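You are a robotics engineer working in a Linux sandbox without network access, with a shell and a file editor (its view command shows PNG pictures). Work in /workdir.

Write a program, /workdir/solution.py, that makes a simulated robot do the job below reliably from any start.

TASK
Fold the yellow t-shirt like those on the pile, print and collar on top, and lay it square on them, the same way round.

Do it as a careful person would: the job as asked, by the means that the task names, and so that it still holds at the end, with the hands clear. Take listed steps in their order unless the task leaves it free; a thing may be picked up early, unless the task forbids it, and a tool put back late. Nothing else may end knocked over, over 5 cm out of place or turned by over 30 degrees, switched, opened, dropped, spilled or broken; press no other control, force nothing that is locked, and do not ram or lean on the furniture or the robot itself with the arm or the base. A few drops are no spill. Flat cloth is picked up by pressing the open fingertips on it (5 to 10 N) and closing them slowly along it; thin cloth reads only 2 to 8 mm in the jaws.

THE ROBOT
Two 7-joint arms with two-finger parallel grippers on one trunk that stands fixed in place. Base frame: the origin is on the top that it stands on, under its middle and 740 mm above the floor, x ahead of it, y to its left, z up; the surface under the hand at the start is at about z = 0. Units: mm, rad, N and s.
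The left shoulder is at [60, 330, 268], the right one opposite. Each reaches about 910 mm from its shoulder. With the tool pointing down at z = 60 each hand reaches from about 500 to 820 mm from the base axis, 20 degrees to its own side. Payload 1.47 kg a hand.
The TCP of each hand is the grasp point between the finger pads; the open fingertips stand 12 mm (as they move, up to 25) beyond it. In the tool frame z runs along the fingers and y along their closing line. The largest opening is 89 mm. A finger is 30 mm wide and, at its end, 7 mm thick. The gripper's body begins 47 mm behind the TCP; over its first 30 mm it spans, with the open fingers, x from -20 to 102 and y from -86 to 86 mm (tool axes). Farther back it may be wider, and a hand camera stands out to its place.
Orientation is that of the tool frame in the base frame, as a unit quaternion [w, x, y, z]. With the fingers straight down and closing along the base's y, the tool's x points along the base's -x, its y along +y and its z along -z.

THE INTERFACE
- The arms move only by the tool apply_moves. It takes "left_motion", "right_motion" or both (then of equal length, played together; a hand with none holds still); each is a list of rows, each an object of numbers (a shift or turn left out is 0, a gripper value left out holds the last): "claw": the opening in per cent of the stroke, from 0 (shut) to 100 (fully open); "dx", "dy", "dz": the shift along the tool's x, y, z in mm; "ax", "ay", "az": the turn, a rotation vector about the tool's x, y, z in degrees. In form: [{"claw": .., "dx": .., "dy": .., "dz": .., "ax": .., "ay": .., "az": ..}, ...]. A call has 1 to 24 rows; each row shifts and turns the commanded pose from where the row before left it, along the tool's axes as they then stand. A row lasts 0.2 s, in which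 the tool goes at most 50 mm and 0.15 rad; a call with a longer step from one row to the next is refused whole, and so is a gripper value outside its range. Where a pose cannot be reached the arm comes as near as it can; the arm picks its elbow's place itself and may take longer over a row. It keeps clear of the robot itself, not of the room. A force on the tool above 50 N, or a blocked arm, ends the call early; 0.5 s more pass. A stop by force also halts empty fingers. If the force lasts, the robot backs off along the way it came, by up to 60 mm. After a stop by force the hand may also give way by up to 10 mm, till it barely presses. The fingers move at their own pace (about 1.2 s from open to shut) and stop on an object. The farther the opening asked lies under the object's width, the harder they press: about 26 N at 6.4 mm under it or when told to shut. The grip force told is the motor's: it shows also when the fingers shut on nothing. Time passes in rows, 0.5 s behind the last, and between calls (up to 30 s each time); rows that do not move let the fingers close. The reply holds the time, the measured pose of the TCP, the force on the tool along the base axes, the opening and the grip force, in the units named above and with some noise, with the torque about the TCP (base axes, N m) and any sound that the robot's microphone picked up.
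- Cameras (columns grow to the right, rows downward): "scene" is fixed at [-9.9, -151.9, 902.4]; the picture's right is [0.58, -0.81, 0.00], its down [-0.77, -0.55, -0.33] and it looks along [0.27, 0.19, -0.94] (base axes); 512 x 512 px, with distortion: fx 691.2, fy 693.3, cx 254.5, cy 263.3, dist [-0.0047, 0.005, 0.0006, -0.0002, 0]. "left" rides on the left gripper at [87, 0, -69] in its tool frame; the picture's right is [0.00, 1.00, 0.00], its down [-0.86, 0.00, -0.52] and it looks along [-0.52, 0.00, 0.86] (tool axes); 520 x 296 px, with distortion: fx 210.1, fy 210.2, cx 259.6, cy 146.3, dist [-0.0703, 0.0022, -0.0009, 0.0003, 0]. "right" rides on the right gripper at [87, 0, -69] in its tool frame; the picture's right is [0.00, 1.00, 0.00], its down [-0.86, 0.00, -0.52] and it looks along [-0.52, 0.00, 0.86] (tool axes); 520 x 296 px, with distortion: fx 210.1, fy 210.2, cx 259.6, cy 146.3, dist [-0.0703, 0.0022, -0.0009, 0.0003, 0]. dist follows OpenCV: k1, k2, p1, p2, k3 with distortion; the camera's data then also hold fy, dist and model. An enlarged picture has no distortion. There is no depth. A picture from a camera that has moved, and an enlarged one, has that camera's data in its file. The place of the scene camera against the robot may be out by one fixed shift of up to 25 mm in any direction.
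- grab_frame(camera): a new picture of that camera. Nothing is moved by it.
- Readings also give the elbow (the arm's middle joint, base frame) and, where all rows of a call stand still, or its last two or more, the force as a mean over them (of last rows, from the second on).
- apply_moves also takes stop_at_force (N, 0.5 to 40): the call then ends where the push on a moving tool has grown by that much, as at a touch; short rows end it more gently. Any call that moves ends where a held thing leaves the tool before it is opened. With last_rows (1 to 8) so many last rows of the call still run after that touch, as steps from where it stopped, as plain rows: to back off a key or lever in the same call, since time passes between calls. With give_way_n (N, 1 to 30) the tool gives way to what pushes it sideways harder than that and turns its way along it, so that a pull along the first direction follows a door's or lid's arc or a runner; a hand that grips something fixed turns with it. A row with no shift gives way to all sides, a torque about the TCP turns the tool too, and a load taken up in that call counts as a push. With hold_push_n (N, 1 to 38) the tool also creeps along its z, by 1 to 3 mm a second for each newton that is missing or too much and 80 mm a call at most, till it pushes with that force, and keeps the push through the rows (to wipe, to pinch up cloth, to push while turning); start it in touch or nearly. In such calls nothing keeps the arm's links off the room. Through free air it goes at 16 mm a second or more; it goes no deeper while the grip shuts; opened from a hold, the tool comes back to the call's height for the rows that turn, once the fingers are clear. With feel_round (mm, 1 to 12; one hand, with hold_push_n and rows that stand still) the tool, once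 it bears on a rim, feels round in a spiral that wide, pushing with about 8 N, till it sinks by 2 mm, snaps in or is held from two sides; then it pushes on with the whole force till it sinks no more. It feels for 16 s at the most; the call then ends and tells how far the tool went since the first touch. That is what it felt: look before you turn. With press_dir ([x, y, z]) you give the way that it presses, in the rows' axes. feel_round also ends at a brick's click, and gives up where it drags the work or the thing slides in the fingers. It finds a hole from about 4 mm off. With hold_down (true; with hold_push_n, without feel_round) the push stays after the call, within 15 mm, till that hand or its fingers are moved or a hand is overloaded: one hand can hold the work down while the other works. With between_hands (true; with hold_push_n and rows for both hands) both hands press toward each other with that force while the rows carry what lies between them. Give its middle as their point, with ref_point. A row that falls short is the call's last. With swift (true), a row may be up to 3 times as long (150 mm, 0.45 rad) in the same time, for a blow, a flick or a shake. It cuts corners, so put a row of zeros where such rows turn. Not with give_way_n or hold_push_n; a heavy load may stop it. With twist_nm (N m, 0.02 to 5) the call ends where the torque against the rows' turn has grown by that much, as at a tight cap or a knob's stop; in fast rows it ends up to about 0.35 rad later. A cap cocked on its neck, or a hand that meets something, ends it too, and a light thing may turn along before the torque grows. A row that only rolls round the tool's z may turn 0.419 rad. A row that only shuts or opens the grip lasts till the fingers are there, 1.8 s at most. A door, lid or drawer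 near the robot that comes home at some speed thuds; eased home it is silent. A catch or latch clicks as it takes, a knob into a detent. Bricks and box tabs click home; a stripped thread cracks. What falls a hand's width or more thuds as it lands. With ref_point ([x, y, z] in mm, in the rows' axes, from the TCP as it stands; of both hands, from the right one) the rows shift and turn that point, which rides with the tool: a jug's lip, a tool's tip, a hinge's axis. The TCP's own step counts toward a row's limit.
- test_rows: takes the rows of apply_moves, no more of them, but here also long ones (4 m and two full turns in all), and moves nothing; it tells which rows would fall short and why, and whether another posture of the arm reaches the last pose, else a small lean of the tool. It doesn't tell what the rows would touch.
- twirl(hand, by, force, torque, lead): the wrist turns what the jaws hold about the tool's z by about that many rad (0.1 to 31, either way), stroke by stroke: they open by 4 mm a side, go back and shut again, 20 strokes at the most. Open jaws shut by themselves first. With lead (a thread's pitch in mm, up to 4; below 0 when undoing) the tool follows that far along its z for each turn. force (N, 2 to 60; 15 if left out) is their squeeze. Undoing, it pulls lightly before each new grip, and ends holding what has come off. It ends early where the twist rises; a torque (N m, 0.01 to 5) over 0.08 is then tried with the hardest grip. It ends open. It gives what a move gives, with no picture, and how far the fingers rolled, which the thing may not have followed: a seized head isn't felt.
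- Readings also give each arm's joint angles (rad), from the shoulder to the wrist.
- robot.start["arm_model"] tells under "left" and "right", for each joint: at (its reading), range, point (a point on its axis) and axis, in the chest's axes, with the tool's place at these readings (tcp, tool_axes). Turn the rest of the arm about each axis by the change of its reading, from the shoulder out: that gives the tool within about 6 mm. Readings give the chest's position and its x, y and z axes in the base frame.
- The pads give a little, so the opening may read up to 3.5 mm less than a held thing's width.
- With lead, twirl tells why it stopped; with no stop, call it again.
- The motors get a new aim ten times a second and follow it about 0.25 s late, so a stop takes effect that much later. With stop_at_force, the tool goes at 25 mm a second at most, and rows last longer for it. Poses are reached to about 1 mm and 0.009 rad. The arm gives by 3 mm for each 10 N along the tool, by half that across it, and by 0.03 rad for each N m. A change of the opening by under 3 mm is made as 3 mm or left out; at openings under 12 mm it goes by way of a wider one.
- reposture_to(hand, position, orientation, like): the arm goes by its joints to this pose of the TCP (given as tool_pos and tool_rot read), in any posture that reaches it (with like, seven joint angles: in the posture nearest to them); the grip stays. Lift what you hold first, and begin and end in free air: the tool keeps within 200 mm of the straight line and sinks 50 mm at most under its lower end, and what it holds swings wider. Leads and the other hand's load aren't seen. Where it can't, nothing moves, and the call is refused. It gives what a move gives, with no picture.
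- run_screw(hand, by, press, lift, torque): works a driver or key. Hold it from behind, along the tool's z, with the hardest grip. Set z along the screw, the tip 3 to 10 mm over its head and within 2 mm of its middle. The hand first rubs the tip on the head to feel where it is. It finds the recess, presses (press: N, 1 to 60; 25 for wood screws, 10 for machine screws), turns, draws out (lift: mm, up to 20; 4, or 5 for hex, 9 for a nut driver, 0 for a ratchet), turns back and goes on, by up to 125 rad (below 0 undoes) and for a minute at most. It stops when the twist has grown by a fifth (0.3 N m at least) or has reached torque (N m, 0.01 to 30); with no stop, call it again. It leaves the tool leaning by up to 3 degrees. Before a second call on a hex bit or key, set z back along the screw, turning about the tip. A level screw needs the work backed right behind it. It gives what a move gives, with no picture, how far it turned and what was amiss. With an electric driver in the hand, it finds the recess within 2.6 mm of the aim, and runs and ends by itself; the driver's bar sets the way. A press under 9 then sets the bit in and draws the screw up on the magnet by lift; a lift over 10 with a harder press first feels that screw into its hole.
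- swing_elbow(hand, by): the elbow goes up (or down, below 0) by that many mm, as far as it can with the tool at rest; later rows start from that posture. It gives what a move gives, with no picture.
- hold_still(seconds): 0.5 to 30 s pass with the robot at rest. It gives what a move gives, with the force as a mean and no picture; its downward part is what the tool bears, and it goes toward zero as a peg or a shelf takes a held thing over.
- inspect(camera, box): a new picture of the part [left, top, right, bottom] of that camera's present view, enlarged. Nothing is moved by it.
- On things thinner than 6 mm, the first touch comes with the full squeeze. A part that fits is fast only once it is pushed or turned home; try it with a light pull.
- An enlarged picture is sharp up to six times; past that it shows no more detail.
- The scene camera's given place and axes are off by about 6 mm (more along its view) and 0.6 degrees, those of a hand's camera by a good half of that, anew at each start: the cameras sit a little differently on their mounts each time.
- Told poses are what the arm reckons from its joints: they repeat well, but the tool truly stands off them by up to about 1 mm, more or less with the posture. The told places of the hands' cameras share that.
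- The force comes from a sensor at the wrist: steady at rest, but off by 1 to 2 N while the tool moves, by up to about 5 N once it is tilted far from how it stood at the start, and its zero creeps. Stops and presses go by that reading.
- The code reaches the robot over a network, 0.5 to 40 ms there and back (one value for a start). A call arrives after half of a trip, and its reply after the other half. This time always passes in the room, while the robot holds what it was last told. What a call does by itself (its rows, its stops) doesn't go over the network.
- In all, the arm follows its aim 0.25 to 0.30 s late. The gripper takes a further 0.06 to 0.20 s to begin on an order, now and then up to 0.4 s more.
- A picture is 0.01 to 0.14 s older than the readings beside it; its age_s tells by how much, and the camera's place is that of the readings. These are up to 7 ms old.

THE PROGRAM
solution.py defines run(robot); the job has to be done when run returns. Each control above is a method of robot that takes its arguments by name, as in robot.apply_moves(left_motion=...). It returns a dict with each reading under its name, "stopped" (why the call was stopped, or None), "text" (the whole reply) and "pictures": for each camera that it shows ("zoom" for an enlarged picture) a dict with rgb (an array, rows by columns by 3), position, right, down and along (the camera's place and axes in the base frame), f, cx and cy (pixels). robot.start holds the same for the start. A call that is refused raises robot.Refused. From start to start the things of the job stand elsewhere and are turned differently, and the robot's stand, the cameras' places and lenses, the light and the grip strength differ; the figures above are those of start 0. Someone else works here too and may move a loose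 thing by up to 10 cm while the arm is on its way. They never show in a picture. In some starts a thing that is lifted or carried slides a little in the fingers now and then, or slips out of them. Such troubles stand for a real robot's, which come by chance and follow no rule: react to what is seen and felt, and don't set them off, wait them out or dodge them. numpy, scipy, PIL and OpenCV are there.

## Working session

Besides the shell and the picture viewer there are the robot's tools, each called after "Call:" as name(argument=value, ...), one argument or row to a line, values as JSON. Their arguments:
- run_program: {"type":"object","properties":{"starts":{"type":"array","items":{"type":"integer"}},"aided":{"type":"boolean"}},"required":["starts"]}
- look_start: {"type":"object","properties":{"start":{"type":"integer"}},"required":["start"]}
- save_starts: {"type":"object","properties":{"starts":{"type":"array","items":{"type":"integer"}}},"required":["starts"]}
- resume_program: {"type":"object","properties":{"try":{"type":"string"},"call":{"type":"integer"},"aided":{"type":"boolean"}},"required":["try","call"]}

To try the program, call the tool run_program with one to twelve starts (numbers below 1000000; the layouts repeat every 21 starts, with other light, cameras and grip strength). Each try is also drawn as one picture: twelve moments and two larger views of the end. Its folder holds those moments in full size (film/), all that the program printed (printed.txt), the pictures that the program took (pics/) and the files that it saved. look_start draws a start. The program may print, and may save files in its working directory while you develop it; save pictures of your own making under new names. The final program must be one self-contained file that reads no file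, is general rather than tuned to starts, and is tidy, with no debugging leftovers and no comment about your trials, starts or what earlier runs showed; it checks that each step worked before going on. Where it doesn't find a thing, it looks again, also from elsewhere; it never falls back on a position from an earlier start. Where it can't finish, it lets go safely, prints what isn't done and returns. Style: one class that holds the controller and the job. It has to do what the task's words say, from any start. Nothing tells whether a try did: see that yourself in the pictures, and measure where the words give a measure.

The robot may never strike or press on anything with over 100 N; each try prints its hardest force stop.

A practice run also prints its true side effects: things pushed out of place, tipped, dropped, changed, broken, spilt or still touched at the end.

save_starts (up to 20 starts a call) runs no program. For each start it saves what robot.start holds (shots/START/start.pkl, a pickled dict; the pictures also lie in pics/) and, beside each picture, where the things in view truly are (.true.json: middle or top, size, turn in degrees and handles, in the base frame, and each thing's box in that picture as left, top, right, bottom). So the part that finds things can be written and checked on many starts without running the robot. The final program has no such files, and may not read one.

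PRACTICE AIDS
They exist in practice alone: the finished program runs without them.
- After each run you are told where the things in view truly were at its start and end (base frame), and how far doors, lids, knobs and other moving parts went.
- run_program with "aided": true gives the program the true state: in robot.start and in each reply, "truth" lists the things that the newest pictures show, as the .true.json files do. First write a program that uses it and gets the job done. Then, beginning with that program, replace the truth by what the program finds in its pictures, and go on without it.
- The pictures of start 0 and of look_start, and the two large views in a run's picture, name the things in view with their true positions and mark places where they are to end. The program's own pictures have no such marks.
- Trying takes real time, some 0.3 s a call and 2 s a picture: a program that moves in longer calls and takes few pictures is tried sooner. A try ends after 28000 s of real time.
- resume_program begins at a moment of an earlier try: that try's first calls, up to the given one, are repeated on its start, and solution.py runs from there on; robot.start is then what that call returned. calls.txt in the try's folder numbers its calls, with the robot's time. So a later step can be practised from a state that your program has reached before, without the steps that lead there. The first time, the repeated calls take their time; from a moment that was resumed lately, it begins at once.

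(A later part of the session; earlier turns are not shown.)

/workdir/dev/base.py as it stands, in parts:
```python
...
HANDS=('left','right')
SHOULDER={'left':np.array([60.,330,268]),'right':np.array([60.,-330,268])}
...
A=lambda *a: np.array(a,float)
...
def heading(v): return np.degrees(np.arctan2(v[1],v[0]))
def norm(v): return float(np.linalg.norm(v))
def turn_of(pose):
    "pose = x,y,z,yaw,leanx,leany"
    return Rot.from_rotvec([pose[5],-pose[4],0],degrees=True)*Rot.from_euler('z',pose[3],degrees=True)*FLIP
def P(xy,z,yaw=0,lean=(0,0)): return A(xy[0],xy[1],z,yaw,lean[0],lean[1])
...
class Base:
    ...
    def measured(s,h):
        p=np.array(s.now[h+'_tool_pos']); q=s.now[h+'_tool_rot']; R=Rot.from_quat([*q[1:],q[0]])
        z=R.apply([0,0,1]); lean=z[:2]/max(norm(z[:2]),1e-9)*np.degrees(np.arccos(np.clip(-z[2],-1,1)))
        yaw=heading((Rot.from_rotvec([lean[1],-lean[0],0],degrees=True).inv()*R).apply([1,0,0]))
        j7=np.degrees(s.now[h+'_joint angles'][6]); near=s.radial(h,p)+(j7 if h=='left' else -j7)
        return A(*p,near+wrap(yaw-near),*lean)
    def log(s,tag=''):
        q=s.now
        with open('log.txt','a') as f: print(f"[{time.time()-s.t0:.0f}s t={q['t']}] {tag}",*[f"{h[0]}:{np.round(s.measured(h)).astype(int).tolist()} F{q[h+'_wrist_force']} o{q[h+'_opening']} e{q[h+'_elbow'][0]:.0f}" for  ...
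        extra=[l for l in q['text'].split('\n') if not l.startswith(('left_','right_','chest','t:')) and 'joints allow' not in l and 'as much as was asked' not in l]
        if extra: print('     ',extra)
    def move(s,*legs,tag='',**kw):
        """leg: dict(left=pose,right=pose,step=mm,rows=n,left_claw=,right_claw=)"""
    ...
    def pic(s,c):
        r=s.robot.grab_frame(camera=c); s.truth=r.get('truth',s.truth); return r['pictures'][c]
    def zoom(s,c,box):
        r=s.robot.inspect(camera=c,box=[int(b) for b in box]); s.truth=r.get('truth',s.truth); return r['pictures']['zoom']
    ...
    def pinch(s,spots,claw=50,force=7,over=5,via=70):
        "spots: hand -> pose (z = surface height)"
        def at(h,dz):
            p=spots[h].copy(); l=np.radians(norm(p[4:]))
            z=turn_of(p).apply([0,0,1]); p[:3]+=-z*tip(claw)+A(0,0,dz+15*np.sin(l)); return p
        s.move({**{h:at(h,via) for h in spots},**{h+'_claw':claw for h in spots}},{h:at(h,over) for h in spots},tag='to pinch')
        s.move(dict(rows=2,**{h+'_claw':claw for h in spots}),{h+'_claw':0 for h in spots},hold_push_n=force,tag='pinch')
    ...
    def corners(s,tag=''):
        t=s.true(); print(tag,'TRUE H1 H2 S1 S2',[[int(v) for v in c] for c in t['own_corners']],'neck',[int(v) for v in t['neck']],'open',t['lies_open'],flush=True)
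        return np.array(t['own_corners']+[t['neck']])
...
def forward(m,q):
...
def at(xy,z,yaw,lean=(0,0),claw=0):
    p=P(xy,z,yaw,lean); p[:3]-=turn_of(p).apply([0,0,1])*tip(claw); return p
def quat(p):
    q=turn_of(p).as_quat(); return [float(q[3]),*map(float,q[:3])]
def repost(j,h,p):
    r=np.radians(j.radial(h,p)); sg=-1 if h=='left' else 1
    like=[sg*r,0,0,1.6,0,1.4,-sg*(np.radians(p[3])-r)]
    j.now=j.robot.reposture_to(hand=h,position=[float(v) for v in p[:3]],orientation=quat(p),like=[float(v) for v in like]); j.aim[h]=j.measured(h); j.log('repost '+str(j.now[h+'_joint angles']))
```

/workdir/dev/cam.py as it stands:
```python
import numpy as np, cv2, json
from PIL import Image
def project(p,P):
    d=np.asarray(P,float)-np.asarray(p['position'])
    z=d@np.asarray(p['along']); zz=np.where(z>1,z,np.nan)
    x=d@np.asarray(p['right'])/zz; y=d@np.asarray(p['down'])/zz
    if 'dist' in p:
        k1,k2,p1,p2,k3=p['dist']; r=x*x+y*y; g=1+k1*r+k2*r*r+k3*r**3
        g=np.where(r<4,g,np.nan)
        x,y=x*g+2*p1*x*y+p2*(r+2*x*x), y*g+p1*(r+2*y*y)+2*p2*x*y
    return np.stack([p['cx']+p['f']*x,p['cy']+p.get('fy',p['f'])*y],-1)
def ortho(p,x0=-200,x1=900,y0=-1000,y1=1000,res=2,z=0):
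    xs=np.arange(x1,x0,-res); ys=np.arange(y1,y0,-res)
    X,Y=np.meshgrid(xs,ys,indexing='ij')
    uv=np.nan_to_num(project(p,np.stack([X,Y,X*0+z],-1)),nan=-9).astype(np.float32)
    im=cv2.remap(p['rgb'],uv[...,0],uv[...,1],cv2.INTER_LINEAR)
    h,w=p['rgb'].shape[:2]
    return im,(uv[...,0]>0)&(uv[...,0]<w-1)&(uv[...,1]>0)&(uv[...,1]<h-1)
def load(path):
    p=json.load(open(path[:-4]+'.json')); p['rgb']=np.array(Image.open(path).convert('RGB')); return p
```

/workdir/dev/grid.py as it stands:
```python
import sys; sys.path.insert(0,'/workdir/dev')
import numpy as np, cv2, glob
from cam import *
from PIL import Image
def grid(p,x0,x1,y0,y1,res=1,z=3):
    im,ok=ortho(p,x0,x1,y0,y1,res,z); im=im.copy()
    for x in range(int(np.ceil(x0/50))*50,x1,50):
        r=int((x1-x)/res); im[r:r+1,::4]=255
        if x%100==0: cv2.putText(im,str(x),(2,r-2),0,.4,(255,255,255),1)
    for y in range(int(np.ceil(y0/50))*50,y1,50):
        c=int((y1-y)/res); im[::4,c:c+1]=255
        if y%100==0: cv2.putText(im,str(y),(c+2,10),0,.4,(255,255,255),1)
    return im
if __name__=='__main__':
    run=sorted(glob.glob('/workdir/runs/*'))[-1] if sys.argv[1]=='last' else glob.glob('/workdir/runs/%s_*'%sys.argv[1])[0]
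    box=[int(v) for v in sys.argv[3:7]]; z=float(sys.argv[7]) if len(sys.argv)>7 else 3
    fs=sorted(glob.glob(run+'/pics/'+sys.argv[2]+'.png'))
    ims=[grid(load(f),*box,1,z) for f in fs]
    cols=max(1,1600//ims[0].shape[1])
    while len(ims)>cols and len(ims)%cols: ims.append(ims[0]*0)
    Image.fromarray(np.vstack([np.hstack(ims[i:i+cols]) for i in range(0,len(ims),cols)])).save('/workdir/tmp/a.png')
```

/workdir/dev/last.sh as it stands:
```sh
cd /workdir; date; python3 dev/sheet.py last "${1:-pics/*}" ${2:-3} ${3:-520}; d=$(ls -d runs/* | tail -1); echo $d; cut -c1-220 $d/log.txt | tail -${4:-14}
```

View /workdir/tmp/a.png

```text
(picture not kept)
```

```bash
cd /workdir; cat > solution.py <<'E'
import sys; sys.path.insert(0,'/workdir/dev')
from base import *
def look(j,h,x=440,y=-70):
    j.move({h:P((x,y),490,0,(25,0)),h+'_claw':100}); j.zoom(h,[140,80,380,260])
def run(robot):
    j=Base(robot)
    repost(j,'right',P((330,-170),250,-50,(0,0)))
    j.move(dict(left=P((330,40),250,50)))
    j.pinch(dict(left=P((166,-4),0,60,(-8,-8)),right=P((166,-156),0,-60,(-8,8))),claw=50,via=70,over=14)
    def both(x,z,l,y=-80,w=78,st=35): return dict(left=at((x,y+w),z,60,(l,-8)),right=at((x,y-w),z,-60,(l,8)),step=st)
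    j.move(both(200,90,-10),both(330,300,-10),both(440,440,0),tag='lift'); j.pic('left'); j.pic('right'); j.pic('scene'); j.corners()
    j.move(both(450,405,0,st=25),both(380,345,-5,st=25),both(250,210,-10,st=25),tag='lay'); j.pic('scene'); j.pic('left'); j.corners()
    j.move(both(270,195,-15,st=25),both(370,140,-25,st=25),both(445,40,-35,st=25),tag='lay')
    j.move(dict(left_claw=40,right_claw=40,rows=3),both(470,75,-35),both(450,200,0,w=120),dict(left=P((400,300),300,0),right=P((400,-150),300,0)),tag='let go')
    look(j,'right'); j.pic('scene'); j.corners()
E
```

```text
(no output)
```

Call:
resume_program(
  try="012_start4",
  call=82,
  aided=true,
)

```text
start 4: the program crashed; ended at 147 s after 2 calls; force stops 0; side effects: none; picture: runs/016_start4/film.png
truly, at the start (base frame, mm): yellow t-shirt middle [306.0, -7.0, 26.0], its own corners (two of the hem, then the upper outer ends) [[288.0, -4.0, 1.0], [331.0, -55.0, 1.0], [358.0, -87.0, 5.0], [229.0, 54.0, 1.0]], the middle of its top edge [326.0, -121.0, 1.0], 24% lying open; folded yellow t-shirt middle [351.0, 310.0, 52.0], turned 89.0 degrees; folded yellow t-shirt middle [344.0, 305.0, 31.0], turned 90.0 degrees; folded yellow t-shirt middle [351.0, 314.0, 10.0], turned 88.0 degrees
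truly, at the end (base frame, mm): yellow t-shirt middle [336.0, -74.0, 10.0], its own corners (two of the hem, then the upper outer ends) [[554.0, 3.0, 14.0], [535.0, -114.0, 4.0], [237.0, -68.0, 38.0], [224.0, -102.0, 10.0]], the middle of its top edge [135.0, -70.0, 2.0], 54% lying open; folded yellow t-shirt middle [351.0, 310.0, 52.0], turned 89.0 degrees; folded yellow t-shirt middle [344.0, 305.0, 31.0], turned 90.0 degrees; folded yellow t-shirt middle [351.0, 314.0, 10.0], turned 88.0 degrees
GUARD to pinch right -189.71853994224307 0.05902964780085007
Traceback (most recent call last):
  File "solution.py", line 9, in run
    j.pinch(dict(left=P((166,-4),0,60,(-8,-8)),right=P((166,-156),0,-60,(-8,8))),claw=50,via=70,over=14)
    ~~~~~~~^^^^^^^^^^^^^^^^^^^^^^^^^^^^^^^^^^^^^^^^^^^^^^^^^^^^^^^^^^^^^^^^^^^^^^^^^^^^^^^^^^^^^^^^^^^^^
  File "/workdir/dev/base.py", line 92, in pinch
    s.move({**{h:at(h,via) for h in spots},**{h+'_claw':claw for h in spots}},{h:at(h,over) for h in spots},tag='to pinch')
    ~~~~~~^^^^^^^^^^^^^^^^^^^^^^^^^^^^^^^^^^^^^^^^^^^^^^^^^^^^^^^^^^^^^^^^^^^^^^^^^^^^^^^^^^^^^^^^^^^^^^^^^^^^^^^^^^^^^^^^^
  File "/workdir/dev/base.py", line 66, in move
    if worst<-90: raise RuntimeError('elbow')
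                  ^^^^^^^^^^^^^^^^^^^^^^^^^^^
RuntimeError: elbow
```

```bash
cd /workdir; bash dev/last.sh 'pics/*' 4 400 30; tail -1 $(ls -d runs/* | tail -1)/calls.txt
```

```text
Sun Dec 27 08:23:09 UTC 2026
runs/016_start4
[5s t=143.7] repost [-0.316, -0.738, 0.675, 2.459, 0.449, 1.328, 0.974] l:[398, 332, 297, 0, 0, 0] F[0.0, 0.0, 0.3] o26.7 e-13 r:[330, -170, 250, -50, 0, 0] F[-0.6, 0.0, 0.0] o88.5 e-89
[8s t=146.6]  l:[331, 40, 250, 50, 0, 0] F[0.3, 0.1, 0.0] o26.7 e47 r:[330, -170, 250, -50, 0, 0] F[-0.4, -0.1, 0.1] o88.5 e-89
84 146.6 s apply_moves
```

View /workdir/tmp/a.png

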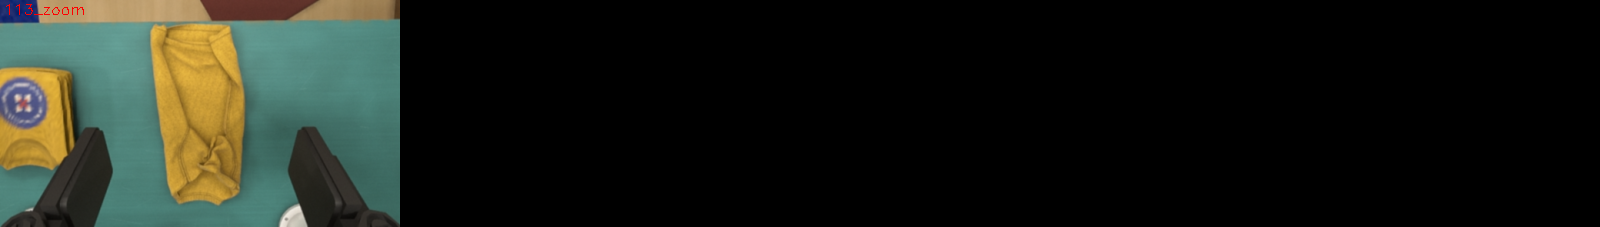

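```bash
cd /workdir; cat >> dev/base.py <<'E'
def solve(m,h,p,j3=0):
    r=np.radians(heading(p[:3]-247*turn_of(p).apply([0,0,1])-SHOULDER[h])); sg=-1 if h=='left' else 1
    q=A(sg*r,-.2,j3,1.9,0,1.3,-sg*(np.radians(p[3])-r)); want=turn_of(p).as_matrix(); free=[0,1,3,4,5,6]
    for it in range(60):
        pts,axs,T=forward(m,q)
        err=np.r_[(p[:3]-pts[7])/300,Rot.from_matrix(want@T.T).as_rotvec()]
        if norm(err)<1e-4: break
        J=np.vstack([np.cross(axs,pts[7]-pts[:7]).T/300,axs.T])[:,free]
        d=np.linalg.solve(J.T@J+1e-4*np.eye(6),J.T@err); q[free]+=d*min(1,.3/np.abs(d).max())
    return q,norm(err)
def repost(j,h,p,j3=0):
    like,err=solve(j.model[h],h,p,j3)
    j.now=j.robot.reposture_to(hand=h,position=[float(v) for v in p[:3]],orientation=quat(p),like=[float(v) for v in like]); j.aim[h]=j.measured(h); j.log('repost '+str(np.round(like,2))+str(j.now[h+'_joint angles']))
E
python3 - <<'E'
import sys; sys.path.insert(0,'/workdir/dev')
from base import *
import pickle
M=pickle.load(open('shots/4/start.pkl','rb'))['arm_model']
for h in HANDS:
  for p in (P((330,-170),250,-50),P((330,40),250,50),P((166,-156),30,-60,(-8,8))):
    q,e=solve(M[h],h,p); print(h,np.round(q,2),e,np.round(forward(M[h],q)[0][3]))
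E
```

```text
left [ 1.08  0.32  0.    1.56 -0.    1.26  0.2 ] 1.7865696113175034e-07 [128. 205. 529.]
left [ 0.82 -0.26  0.    2.25 -0.    1.15  1.69] 5.3713339827592155e-06 [ 43. 348. 565.]
left [1.32 0.5  0.   1.95 0.13 0.87 0.18] 1.285325381179414e-07 [106. 150. 500.]
right [ 0.54 -0.56  0.    2.49  0.    1.21  1.41] 6.307098874825445e-05 [ -35. -386.  545.]
right [ 0.94 -0.05  0.    2.04  0.    1.16  0.07] 8.794192504004456e-07 [  82. -300.  563.]
right [ 0.94 -0.49  0.    3.19  0.45  0.46  1.57] 3.248143089509435e-05 [   5. -404.  551.]
```

Call:
resume_program(
  try="012_start4",
  call=82,
  aided=true,
)

```text
start 4: the program ran to its end; ended at 169 s after 16 calls; force stops 0; side effects: none; picture: runs/017_start4/film.png
truly, at the start (base frame, mm): yellow t-shirt middle [306.0, -7.0, 26.0], its own corners (two of the hem, then the upper outer ends) [[288.0, -4.0, 1.0], [331.0, -55.0, 1.0], [358.0, -87.0, 5.0], [229.0, 54.0, 1.0]], the middle of its top edge [326.0, -121.0, 1.0], 24% lying open; folded yellow t-shirt middle [351.0, 310.0, 52.0], turned 89.0 degrees; folded yellow t-shirt middle [344.0, 305.0, 31.0], turned 90.0 degrees; folded yellow t-shirt middle [351.0, 314.0, 10.0], turned 88.0 degrees
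truly, at the end (base frame, mm): yellow t-shirt middle [364.0, -79.0, 15.0], its own corners (two of the hem, then the upper outer ends) [[494.0, 6.0, 10.0], [451.0, -187.0, 17.0], [389.0, -108.0, 16.0], [341.0, -18.0, 9.0]], the middle of its top edge [469.0, -64.0, 7.0], 31% lying open; folded yellow t-shirt middle [351.0, 310.0, 52.0], turned 89.0 degrees; folded yellow t-shirt middle [344.0, 305.0, 31.0], turned 90.0 degrees; folded yellow t-shirt middle [351.0, 314.0, 10.0], turned 88.0 degrees
GUARD to pinch right -86.98912357597925 -0.021655856474300794
GUARD pinch right 72.62604843252788 -0.0013319911649967153
GUARD lift right 59.39538302544272 0.04611093573615577
 TRUE H1 H2 S1 S2 [[508, -11, 37], [488, -156, 43], [500, -115, 337], [507, -2, 306]] neck [415, -72, 440] open 0.1
 TRUE H1 H2 S1 S2 [[494, 8, 22], [450, -194, 22], [312, -119, 106], [319, -21, 78]] neck [224, -70, 212] open 0.34
 TRUE H1 H2 S1 S2 [[494, 6, 10], [451, -187, 17], [389, -108, 16], [341, -18, 9]] neck [469, -64, 7] open 0.31
```

```bash
cd /workdir; bash dev/last.sh 'pics/*' 4 400 30; tail -1 $(ls -d runs/* | tail -1)/calls.txt
```

```text
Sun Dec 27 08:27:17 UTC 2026
runs/017_start4
[4s t=142.8] repost [ 0.54 -0.56  0.    2.49  0.    1.21  1.41][0.529, -0.553, 0.005, 2.485, 0.003, 1.211, 1.401] l:[398, 332, 297, 0, 0, 0] F[-0.2, 0.1, 0.3] o26.7 e-13 r:[330, -170, 250, -50, 0, 0] F[-0.3, 0.0, 0.4] o8
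[7s t=145.6]  l:[331, 41, 251, 50, 0, 0] F[0.1, 0.5, 0.3] o26.7 e47 r:[330, -170, 250, -50, 0, 0] F[-0.3, 0.1, 0.3] o88.5 e-35
[20s t=149.2] to pinch l:[170, -2, 41, 60, -8, -8] F[0.5, 0.2, 0.0] o44.1 e76 r:[170, -160, 41, -60, -8, 8] F[-0.3, 0.0, 0.3] o44.1 e73
[49s t=152.0] pinch l:[168, -4, 31, 60, -8, -8] F[1.8, 1.3, 6.8] o2.4 e80 r:[168, -157, 31, -60, -8, 8] F[-0.4, -1.4, 6.3] o2.4 e84
[83s t=156.0] lift l:[440, 1, 461, 60, 0, -8] F[-0.1, 0.1, -0.3] o2.4 e126 r:[440, -165, 462, -60, 0, 8] F[-0.2, -0.3, -0.2] o2.4 e136
[112s t=159.4] lay l:[254, 2, 231, 60, -10, -8] F[0.1, 0.3, -0.3] o2.4 e38 r:[253, -163, 232, -60, -10, 8] F[-0.4, -0.2, -0.2] o2.4 e74
[145s t=162.8] lay l:[458, 2, 56, 60, -35, -8] F[-0.1, 0.7, -0.5] o2.4 e254 r:[459, -163, 58, -60, -35, 8] F[-0.5, 0.0, 0.3] o2.4 e292
[172s t=167.7] let go l:[400, 301, 298, 0, 0, 0] F[0.0, 0.6, 0.0] o35.7 e-6 r:[399, -152, 298, 0, 0, 0] F[-0.6, -0.3, -0.4] o35.7 e148
[173s t=169.4]  l:[400, 301, 297, 0, 0, 0] F[-0.2, 0.6, -0.1] o35.1 e-6 r:[439, -73, 489, 0, 25, 0] F[-0.4, -0.1, -0.2] o88.8 e129
98 169.4 s grab_frame
```

View /workdir/tmp/a.png

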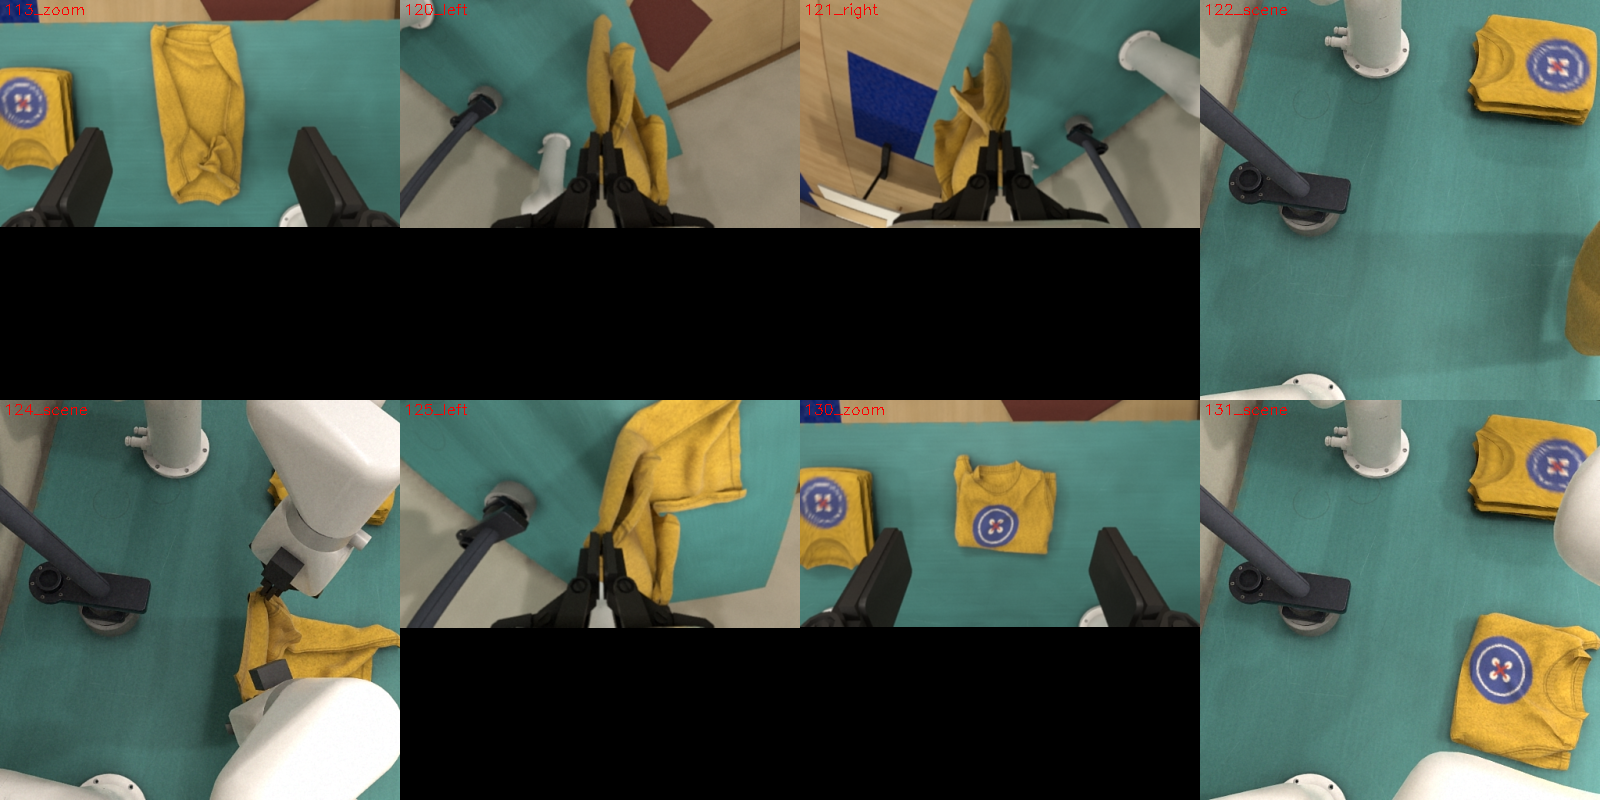

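```bash
cd /workdir; python3 - <<'E'
import sys; sys.path.insert(0,'/workdir/dev')
from grid import *
a=grid(load('runs/017_start4/pics/130_zoom.png'),200,550,-260,120,.5,20)
b=cv2.resize(np.array(Image.open('runs/017_start4/pics/131_scene.png').convert('RGB')),(700,700))
Image.fromarray(np.hstack([a,b])).save('tmp/a.png')
E
```

```text
(no output)
```

View /workdir/tmp/a.png

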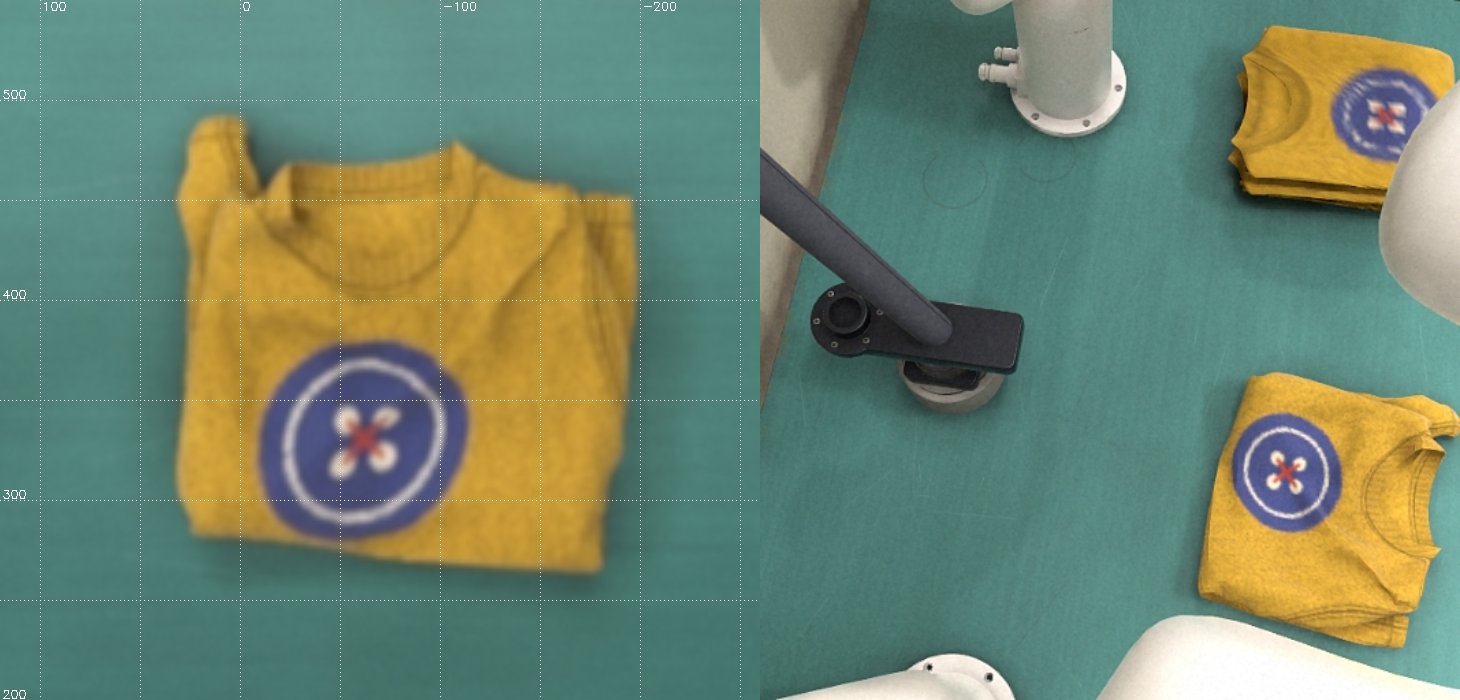

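```bash
cd /workdir; cat > solution.py <<'E'
import sys; sys.path.insert(0,'/workdir/dev')
from base import *
def look(j,h,x=440,y=-70):
    j.move({h:P((x,y),490,0,(25,0)),h+'_claw':100}); j.zoom(h,[140,80,380,260])
def run(robot):
    j=Base(robot)
    repost(j,'right',P((480,-150),200,-60,(0,0)),-.3)
    repost(j,'left',P((480,60),200,60),-.3)
    j.pinch(dict(left=P((533,20),0,60,(0,-5)),right=P((533,-124),0,-60,(0,5))),claw=50,via=60,over=10)
    def both(x,z,l,y=-80,w=76,st=30): return dict(left=at((x,y+w),z,60,(l,-5)),right=at((x,y-w),z,-60,(l,5)),step=st)
    j.move(both(510,80,0,-53,73),both(440,155,0,-58),both(330,165,0,-66),both(235,100,-5,-74),both(172,30,-8),tag='fold'); j.pic('left'); j.pic('right')
    j.move(dict(left_claw=60,right_claw=60,rows=4),both(160,12,-8),tag='open'); j.pic('left'); j.pic('right')
    j.move(dict(left_claw=60,right_claw=60,rows=2),dict(left_claw=0,right_claw=0),hold_push_n=8,tag='pinch'); j.pic('left'); j.pic('right')
    j.move(both(185,80,-8),both(290,250,0,w=80),both(300,280,0,w=80),tag='lift'); j.pic('left'); j.pic('right'); j.pic('scene'); j.corners()
    j.move(both(290,200,0,w=80,st=25),both(370,150,10,w=80,st=25),both(440,85,20,w=80,st=25),both(480,25,30,w=80,st=20),tag='lay'); j.pic('left'); j.pic('right')
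    j.move(dict(left_claw=40,right_claw=40,rows=3),both(495,60,30,w=85),both(450,200,0,w=120),dict(left=P((400,300),300,0),right=P((400,-150),300,0)),tag='let go')
    look(j,'right'); j.pic('scene'); j.corners()
E
```

```text
(no output)
```

Call:
resume_program(
  try="012_start4",
  call=82,
  aided=true,
)

```text
start 4: the program ran to its end; ended at 177 s after 24 calls; force stops 0; side effects: none; picture: runs/018_start4/film.png
truly, at the start (base frame, mm): yellow t-shirt middle [306.0, -7.0, 26.0], its own corners (two of the hem, then the upper outer ends) [[288.0, -4.0, 1.0], [331.0, -55.0, 1.0], [358.0, -87.0, 5.0], [229.0, 54.0, 1.0]], the middle of its top edge [326.0, -121.0, 1.0], 24% lying open; folded yellow t-shirt middle [351.0, 310.0, 52.0], turned 89.0 degrees; folded yellow t-shirt middle [344.0, 305.0, 31.0], turned 90.0 degrees; folded yellow t-shirt middle [351.0, 314.0, 10.0], turned 88.0 degrees
truly, at the end (base frame, mm): yellow t-shirt middle [352.0, -72.0, 10.0], its own corners (two of the hem, then the upper outer ends) [[449.0, -36.0, 37.0], [509.0, -153.0, 16.0], [245.0, -45.0, 22.0], [256.0, -74.0, 8.0]], the middle of its top edge [171.0, -26.0, 2.0], 49% lying open; folded yellow t-shirt middle [351.0, 310.0, 52.0], turned 89.0 degrees; folded yellow t-shirt middle [344.0, 305.0, 31.0], turned 90.0 degrees; folded yellow t-shirt middle [351.0, 314.0, 10.0], turned 88.0 degrees
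GUARD fold right -33.153416070749614 0.024624221200204577
GUARD open right -13.717364590682209 -0.01221745410812547
GUARD pinch right 70.51224247171766 0.002945298296839205
GUARD lift right 41.706700857378934 0.03417837315567773
 TRUE H1 H2 S1 S2 [[261, -45, 269], [299, -154, 275], [225, -50, 15], [250, -73, 11]] neck [165, -33, 2] open 0.21
 TRUE H1 H2 S1 S2 [[449, -36, 37], [509, -153, 16], [245, -45, 22], [256, -74, 8]] neck [171, -26, 2] open 0.49
```

```bash
cd /workdir; bash dev/last.sh 'pics/*' 4 400 30; tail -1 $(ls -d runs/* | tail -1)/calls.txt
```

```text
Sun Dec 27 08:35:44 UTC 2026
runs/018_start4
[4s t=142.6] repost [ 0.71 -0.01 -0.3   2.14 -0.    1.02  1.46][0.756, -0.01, -0.349, 2.136, -0.003, 1.014, 1.457] l:[398, 332, 297, 0, 0, 0] F[-0.3, 0.0, 0.4] o26.7 e-13 r:[481, -150, 200, -60, 0, 0] F[-0.3, 0.0, 0.1] o
[7s t=144.8] repost [ 0.86  0.13 -0.3   1.97  0.04  1.04  1.59][0.874, 0.134, -0.316, 1.969, 0.047, 1.052, 1.583] l:[480, 60, 200, 60, 0, 0] F[0.0, 0.6, -0.1] o26.7 e130 r:[480, -150, 200, -60, 0, 0] F[-0.4, -0.1, 0.3] o
[16s t=147.0] to pinch l:[534, 22, 36, 60, 0, -5] F[0.2, 0.3, 0.0] o44.7 e213 r:[532, -126, 36, -60, 0, 5] F[-0.2, -0.2, 0.4] o44.1 e208
[41s t=149.6] pinch l:[537, 20, 29, 60, 1, -5] F[-0.5, 1.2, 6.8] o6.0 e216 r:[534, -125, 31, -60, 0, 5] F[-1.6, -0.9, 6.4] o4.5 e211
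[84s t=154.0] fold l:[173, -3, 50, 60, -8, -5] F[0.6, -0.2, 0.4] o6.0 e76 r:[174, -159, 52, -60, -8, 5] F[0.0, 0.9, 0.6] o4.5 e-12
[113s t=157.1] open l:[162, -3, 34, 60, -8, -5] F[1.2, 0.2, 2.6] o53.1 e79 r:[164, -158, 36, -60, -8, 5] F[1.8, -0.5, 7.3] o53.7 e69
[185s t=163.1] pinch l:[162, -5, 33, 60, -8, -5] F[1.1, -0.5, 8.1] o2.7 e80 r:[163, -159, 36, -60, -8, 5] F[-0.1, -0.3, 7.9] o4.8 e70
[219s t=166.1] lift l:[299, 4, 301, 60, 0, -5] F[-0.2, 0.3, -0.6] o2.4 e40 r:[300, -160, 301, -60, 0, 5] F[-0.5, 0.0, 0.0] o4.8 e55
[268s t=170.1] lay l:[467, 6, 42, 60, 30, -5] F[0.3, 0.5, 0.5] o2.4 e152 r:[466, -162, 42, -60, 30, 5] F[-0.5, -0.4, 0.2] o4.8 e129
[301s t=175.2] let go l:[398, 302, 298, 0, 0, 0] F[-0.5, 0.0, 0.3] o35.7 e-16 r:[400, -149, 297, 0, 0, 0] F[-0.6, -0.1, 0.0] o35.7 e91
[304s t=176.9]  l:[399, 302, 298, 0, 0, 0] F[0.2, 0.4, -0.3] o35.7 e-15 r:[440, -67, 486, 0, 25, 0] F[-0.6, -0.1, -0.6] o88.8 e88
106 176.9 s grab_frame
```

View /workdir/tmp/a.png

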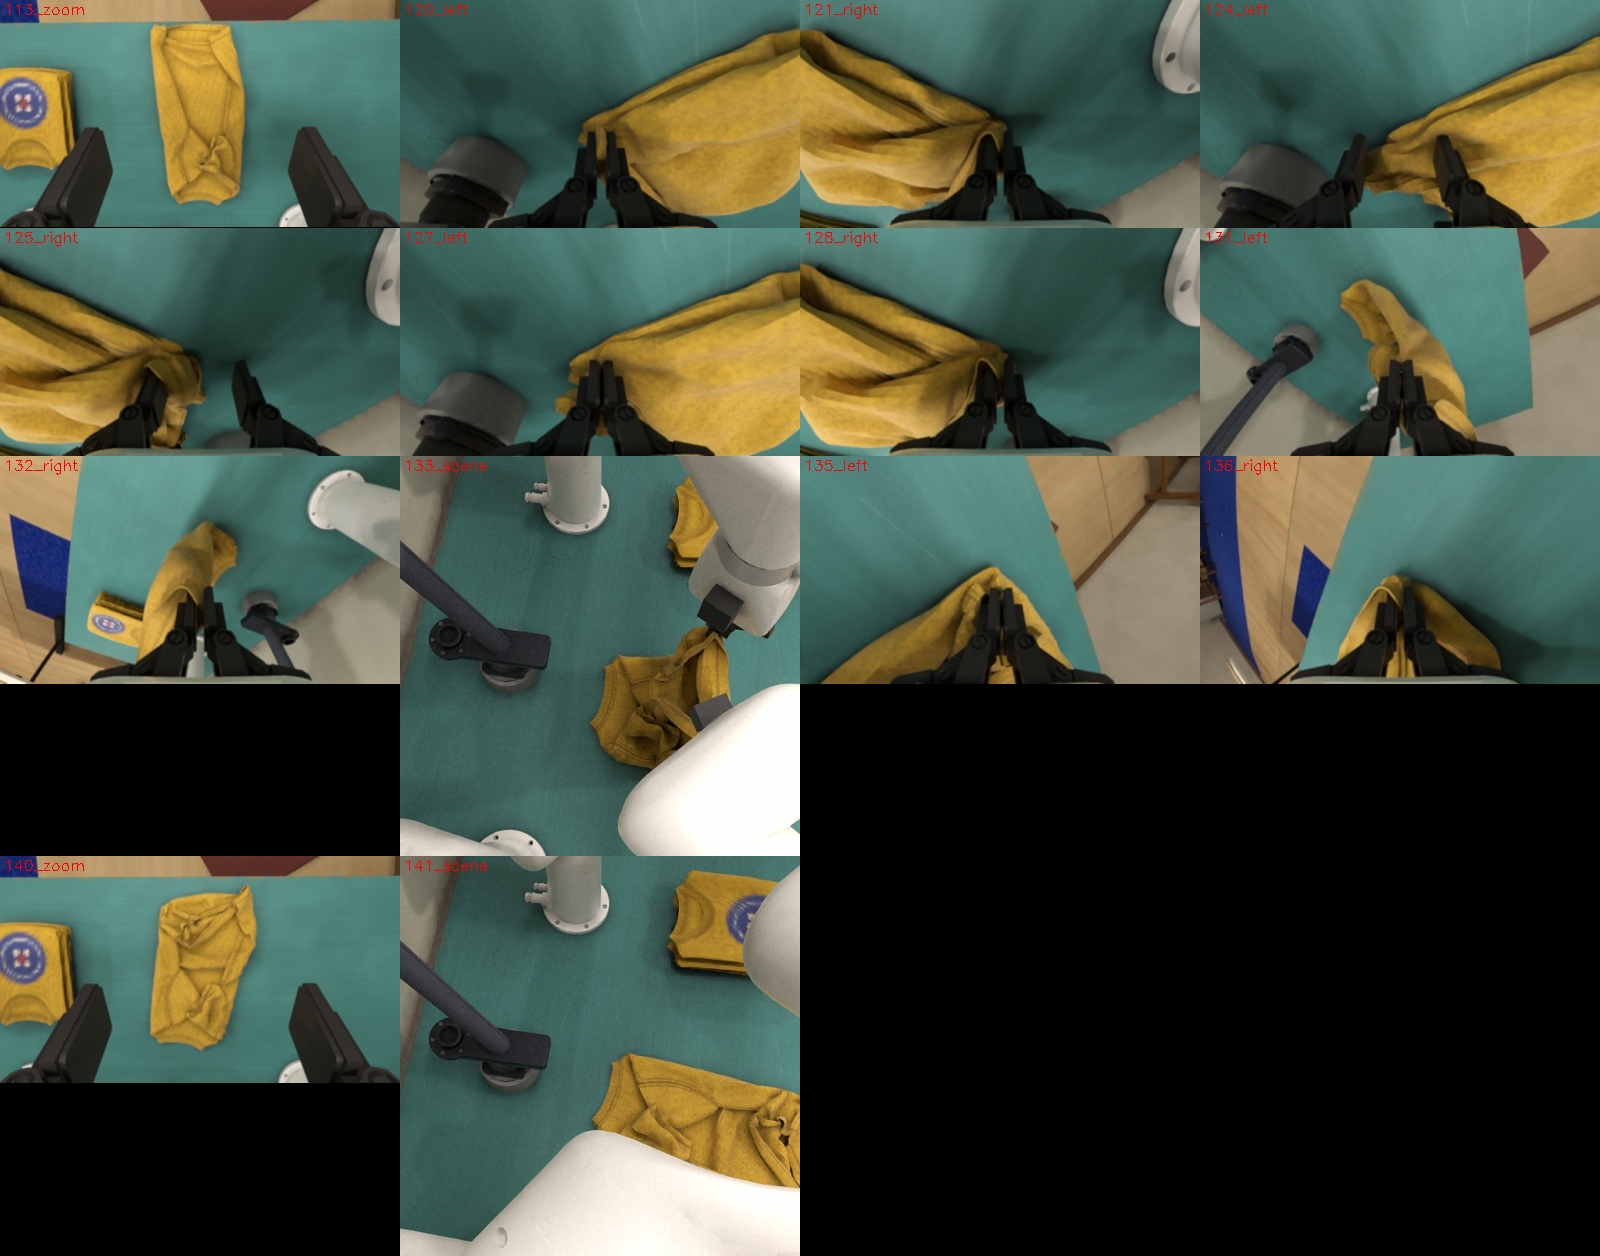

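```bash
cd /workdir; cat > solution.py <<'E'
import sys; sys.path.insert(0,'/workdir/dev')
from base import *
def look(j,h,x=440,y=-70):
    repost(j,h,P((x,y),490,0,(25,0))); j.move({h+'_claw':100}); j.zoom(h,[140,80,380,260])
def run(robot):
    j=Base(robot)
    repost(j,'right',P((200,-185),120,60,(-15,0)),-.3)
    repost(j,'left',P((200,50),120,-60,(-15,0)),-.3)
    j.pinch(dict(left=P((186,48),0,-105,(-8,0)),right=P((178,-183),0,105,(-8,0))),claw=45,via=60,over=8)
    def both(x,z,l,y=-67,w=120,st=35,a=90): return dict(left=at((x,y+w),z,-a,(l,-3)),right=at((x,y-w),z,a,(l,3)),step=st)
    j.move(both(220,100,-10,w=116),both(340,330,-20,a=100),both(300,430,-25),tag='lift'); j.pic('left'); j.pic('right'); j.pic('scene'); j.corners()
    j.move(both(120,420,-38),both(125,375,-38),both(330,230,-35),both(460,90,-35),both(505,22,-38,st=25),tag='lay'); j.pic('left'); j.pic('right')
    j.move(dict(left_claw=40,right_claw=40,rows=3),both(530,55,-35),both(480,200,0),dict(left=P((400,300),300,0)),tag='let go')
    look(j,'right'); j.pic('scene'); j.corners()
E
```

```text
(no output)
```

Call:
resume_program(
  try="011_start4",
  call=53,
  aided=true,
)

```text
start 4: the program ran to its end; ended at 110 s after 17 calls; force stops 0; side effects: none; picture: runs/019_start4/film.png
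truly, at the start (base frame, mm): yellow t-shirt middle [306.0, -7.0, 26.0], its own corners (two of the hem, then the upper outer ends) [[288.0, -4.0, 1.0], [331.0, -55.0, 1.0], [358.0, -87.0, 5.0], [229.0, 54.0, 1.0]], the middle of its top edge [326.0, -121.0, 1.0], 24% lying open; folded yellow t-shirt middle [351.0, 310.0, 52.0], turned 89.0 degrees; folded yellow t-shirt middle [344.0, 305.0, 31.0], turned 90.0 degrees; folded yellow t-shirt middle [351.0, 314.0, 10.0], turned 88.0 degrees
truly, at the end (base frame, mm): yellow t-shirt middle [366.0, -68.0, 6.0], its own corners (two of the hem, then the upper outer ends) [[151.0, 98.0, 2.0], [153.0, -209.0, 2.0], [442.0, -291.0, 1.0], [464.0, 120.0, 1.0]], the middle of its top edge [512.0, -80.0, 26.0], 87% lying open; folded yellow t-shirt middle [351.0, 310.0, 52.0], turned 89.0 degrees; folded yellow t-shirt middle [344.0, 305.0, 31.0], turned 90.0 degrees; folded yellow t-shirt middle [351.0, 314.0, 10.0], turned 88.0 degrees
GUARD to pinch right -19.0884091226622 0.022303622381872668
GUARD pinch right 28.000252096946426 0.02182998777804057
 TRUE H1 H2 S1 S2 [[346, 82, 64], [351, -194, 64], [285, -255, 335], [264, 132, 357]] neck [268, -75, 419] open 0.15
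 TRUE H1 H2 S1 S2 [[151, 98, 2], [153, -209, 2], [442, -291, 1], [464, 120, 1]] neck [512, -80, 26] open 0.87
```

```bash
cd /workdir; bash dev/last.sh 'pics/*' 3 520 30; tail -1 $(ls -d runs/* | tail -1)/calls.txt;  cp tmp/a.png tmp/b.png; python3 dev/grid.py last '*zoom' 50 650 -350 450
```

```text
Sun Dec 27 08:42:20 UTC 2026
runs/019_start4
[3s t=83.4] repost [ 0.92 -0.69 -0.3   2.92 -0.02  1.09 -0.33][0.897, -0.682, -0.274, 2.918, -0.007, 1.089, -0.34] l:[450, 300, 348, -30, 0, 0] F[0.3, 0.3, 0.1] o44.1 e59 r:[200, -185, 120, 60, -15, 0] F[-0.4, 0.0, 0.1] 
[4s t=84.9] repost [ 1.28 -0.26 -0.3   2.63  0.18  0.92 -0.18][1.239, -0.253, -0.262, 2.621, 0.19, 0.925, -0.182] l:[200, 50, 120, -60, -15, 0] F[-0.3, 0.3, -0.3] o44.1 e65 r:[200, -185, 120, 60, -15, 0] F[-0.2, -0.1, 0.
[9s t=87.1] to pinch l:[190, 48, 34, -105, -8, 0] F[0.1, 0.4, 0.0] o39.9 e81 r:[181, -183, 34, 105, -8, 0] F[-0.3, 0.0, -0.1] o39.6 e27
[31s t=89.5] pinch l:[190, 47, 28, -105, -8, 0] F[-0.2, 0.0, 6.5] o4.5 e82 r:[181, -182, 28, 105, -8, 0] F[-0.9, 1.0, 6.4] o3.3 e34
[102s t=93.5] lift l:[311, 55, 449, -90, -25, -3] F[0.0, 0.1, -0.6] o3.9 e98 r:[311, -186, 450, 90, -25, 2] F[-0.3, 0.0, -0.4] o3.3 e65
[211s t=99.0] lay l:[496, 55, 72, -90, -37, -3] F[0.0, 0.4, -0.4] o3.6 e262 r:[497, -188, 72, 90, -37, 3] F[-0.4, 0.1, 0.4] o3.3 e259
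[238s t=99.9] lay l:[518, 55, 38, -90, -38, -3] F[-0.1, 0.0, -0.3] o3.6 e290 r:[519, -188, 38, 90, -38, 3] F[-0.3, -0.3, 0.5] o3.3 e287
[274s t=105.6] let go l:[399, 301, 297, 0, 0, 0] F[0.2, 0.0, 0.5] o35.7 e-2 r:[480, -187, 221, 90, 0, 3] F[-0.4, 0.1, -0.1] o35.1 e94
[278s t=108.5] repost [ 0.75 -0.25  0.    1.68 -0.3   1.39  0.75][0.724, -0.248, 0.017, 1.676, -0.291, 1.393, 0.749] l:[400, 301, 297, 0, 0, 0] F[-0.2, 0.3, 0.3] o35.7 e-1 r:[440, -70, 490, 0, 25, 0] F[-0.2, 0.0, -0.3] o
[280s t=110.1]  l:[400, 301, 297, 0, 0, 0] F[-0.2, 0.4, 0.2] o35.7 e-1 r:[440, -70, 490, 0, 25, 0] F[-0.2, -0.1, -0.4] o88.5 e44
70 110.1 s grab_frame
```

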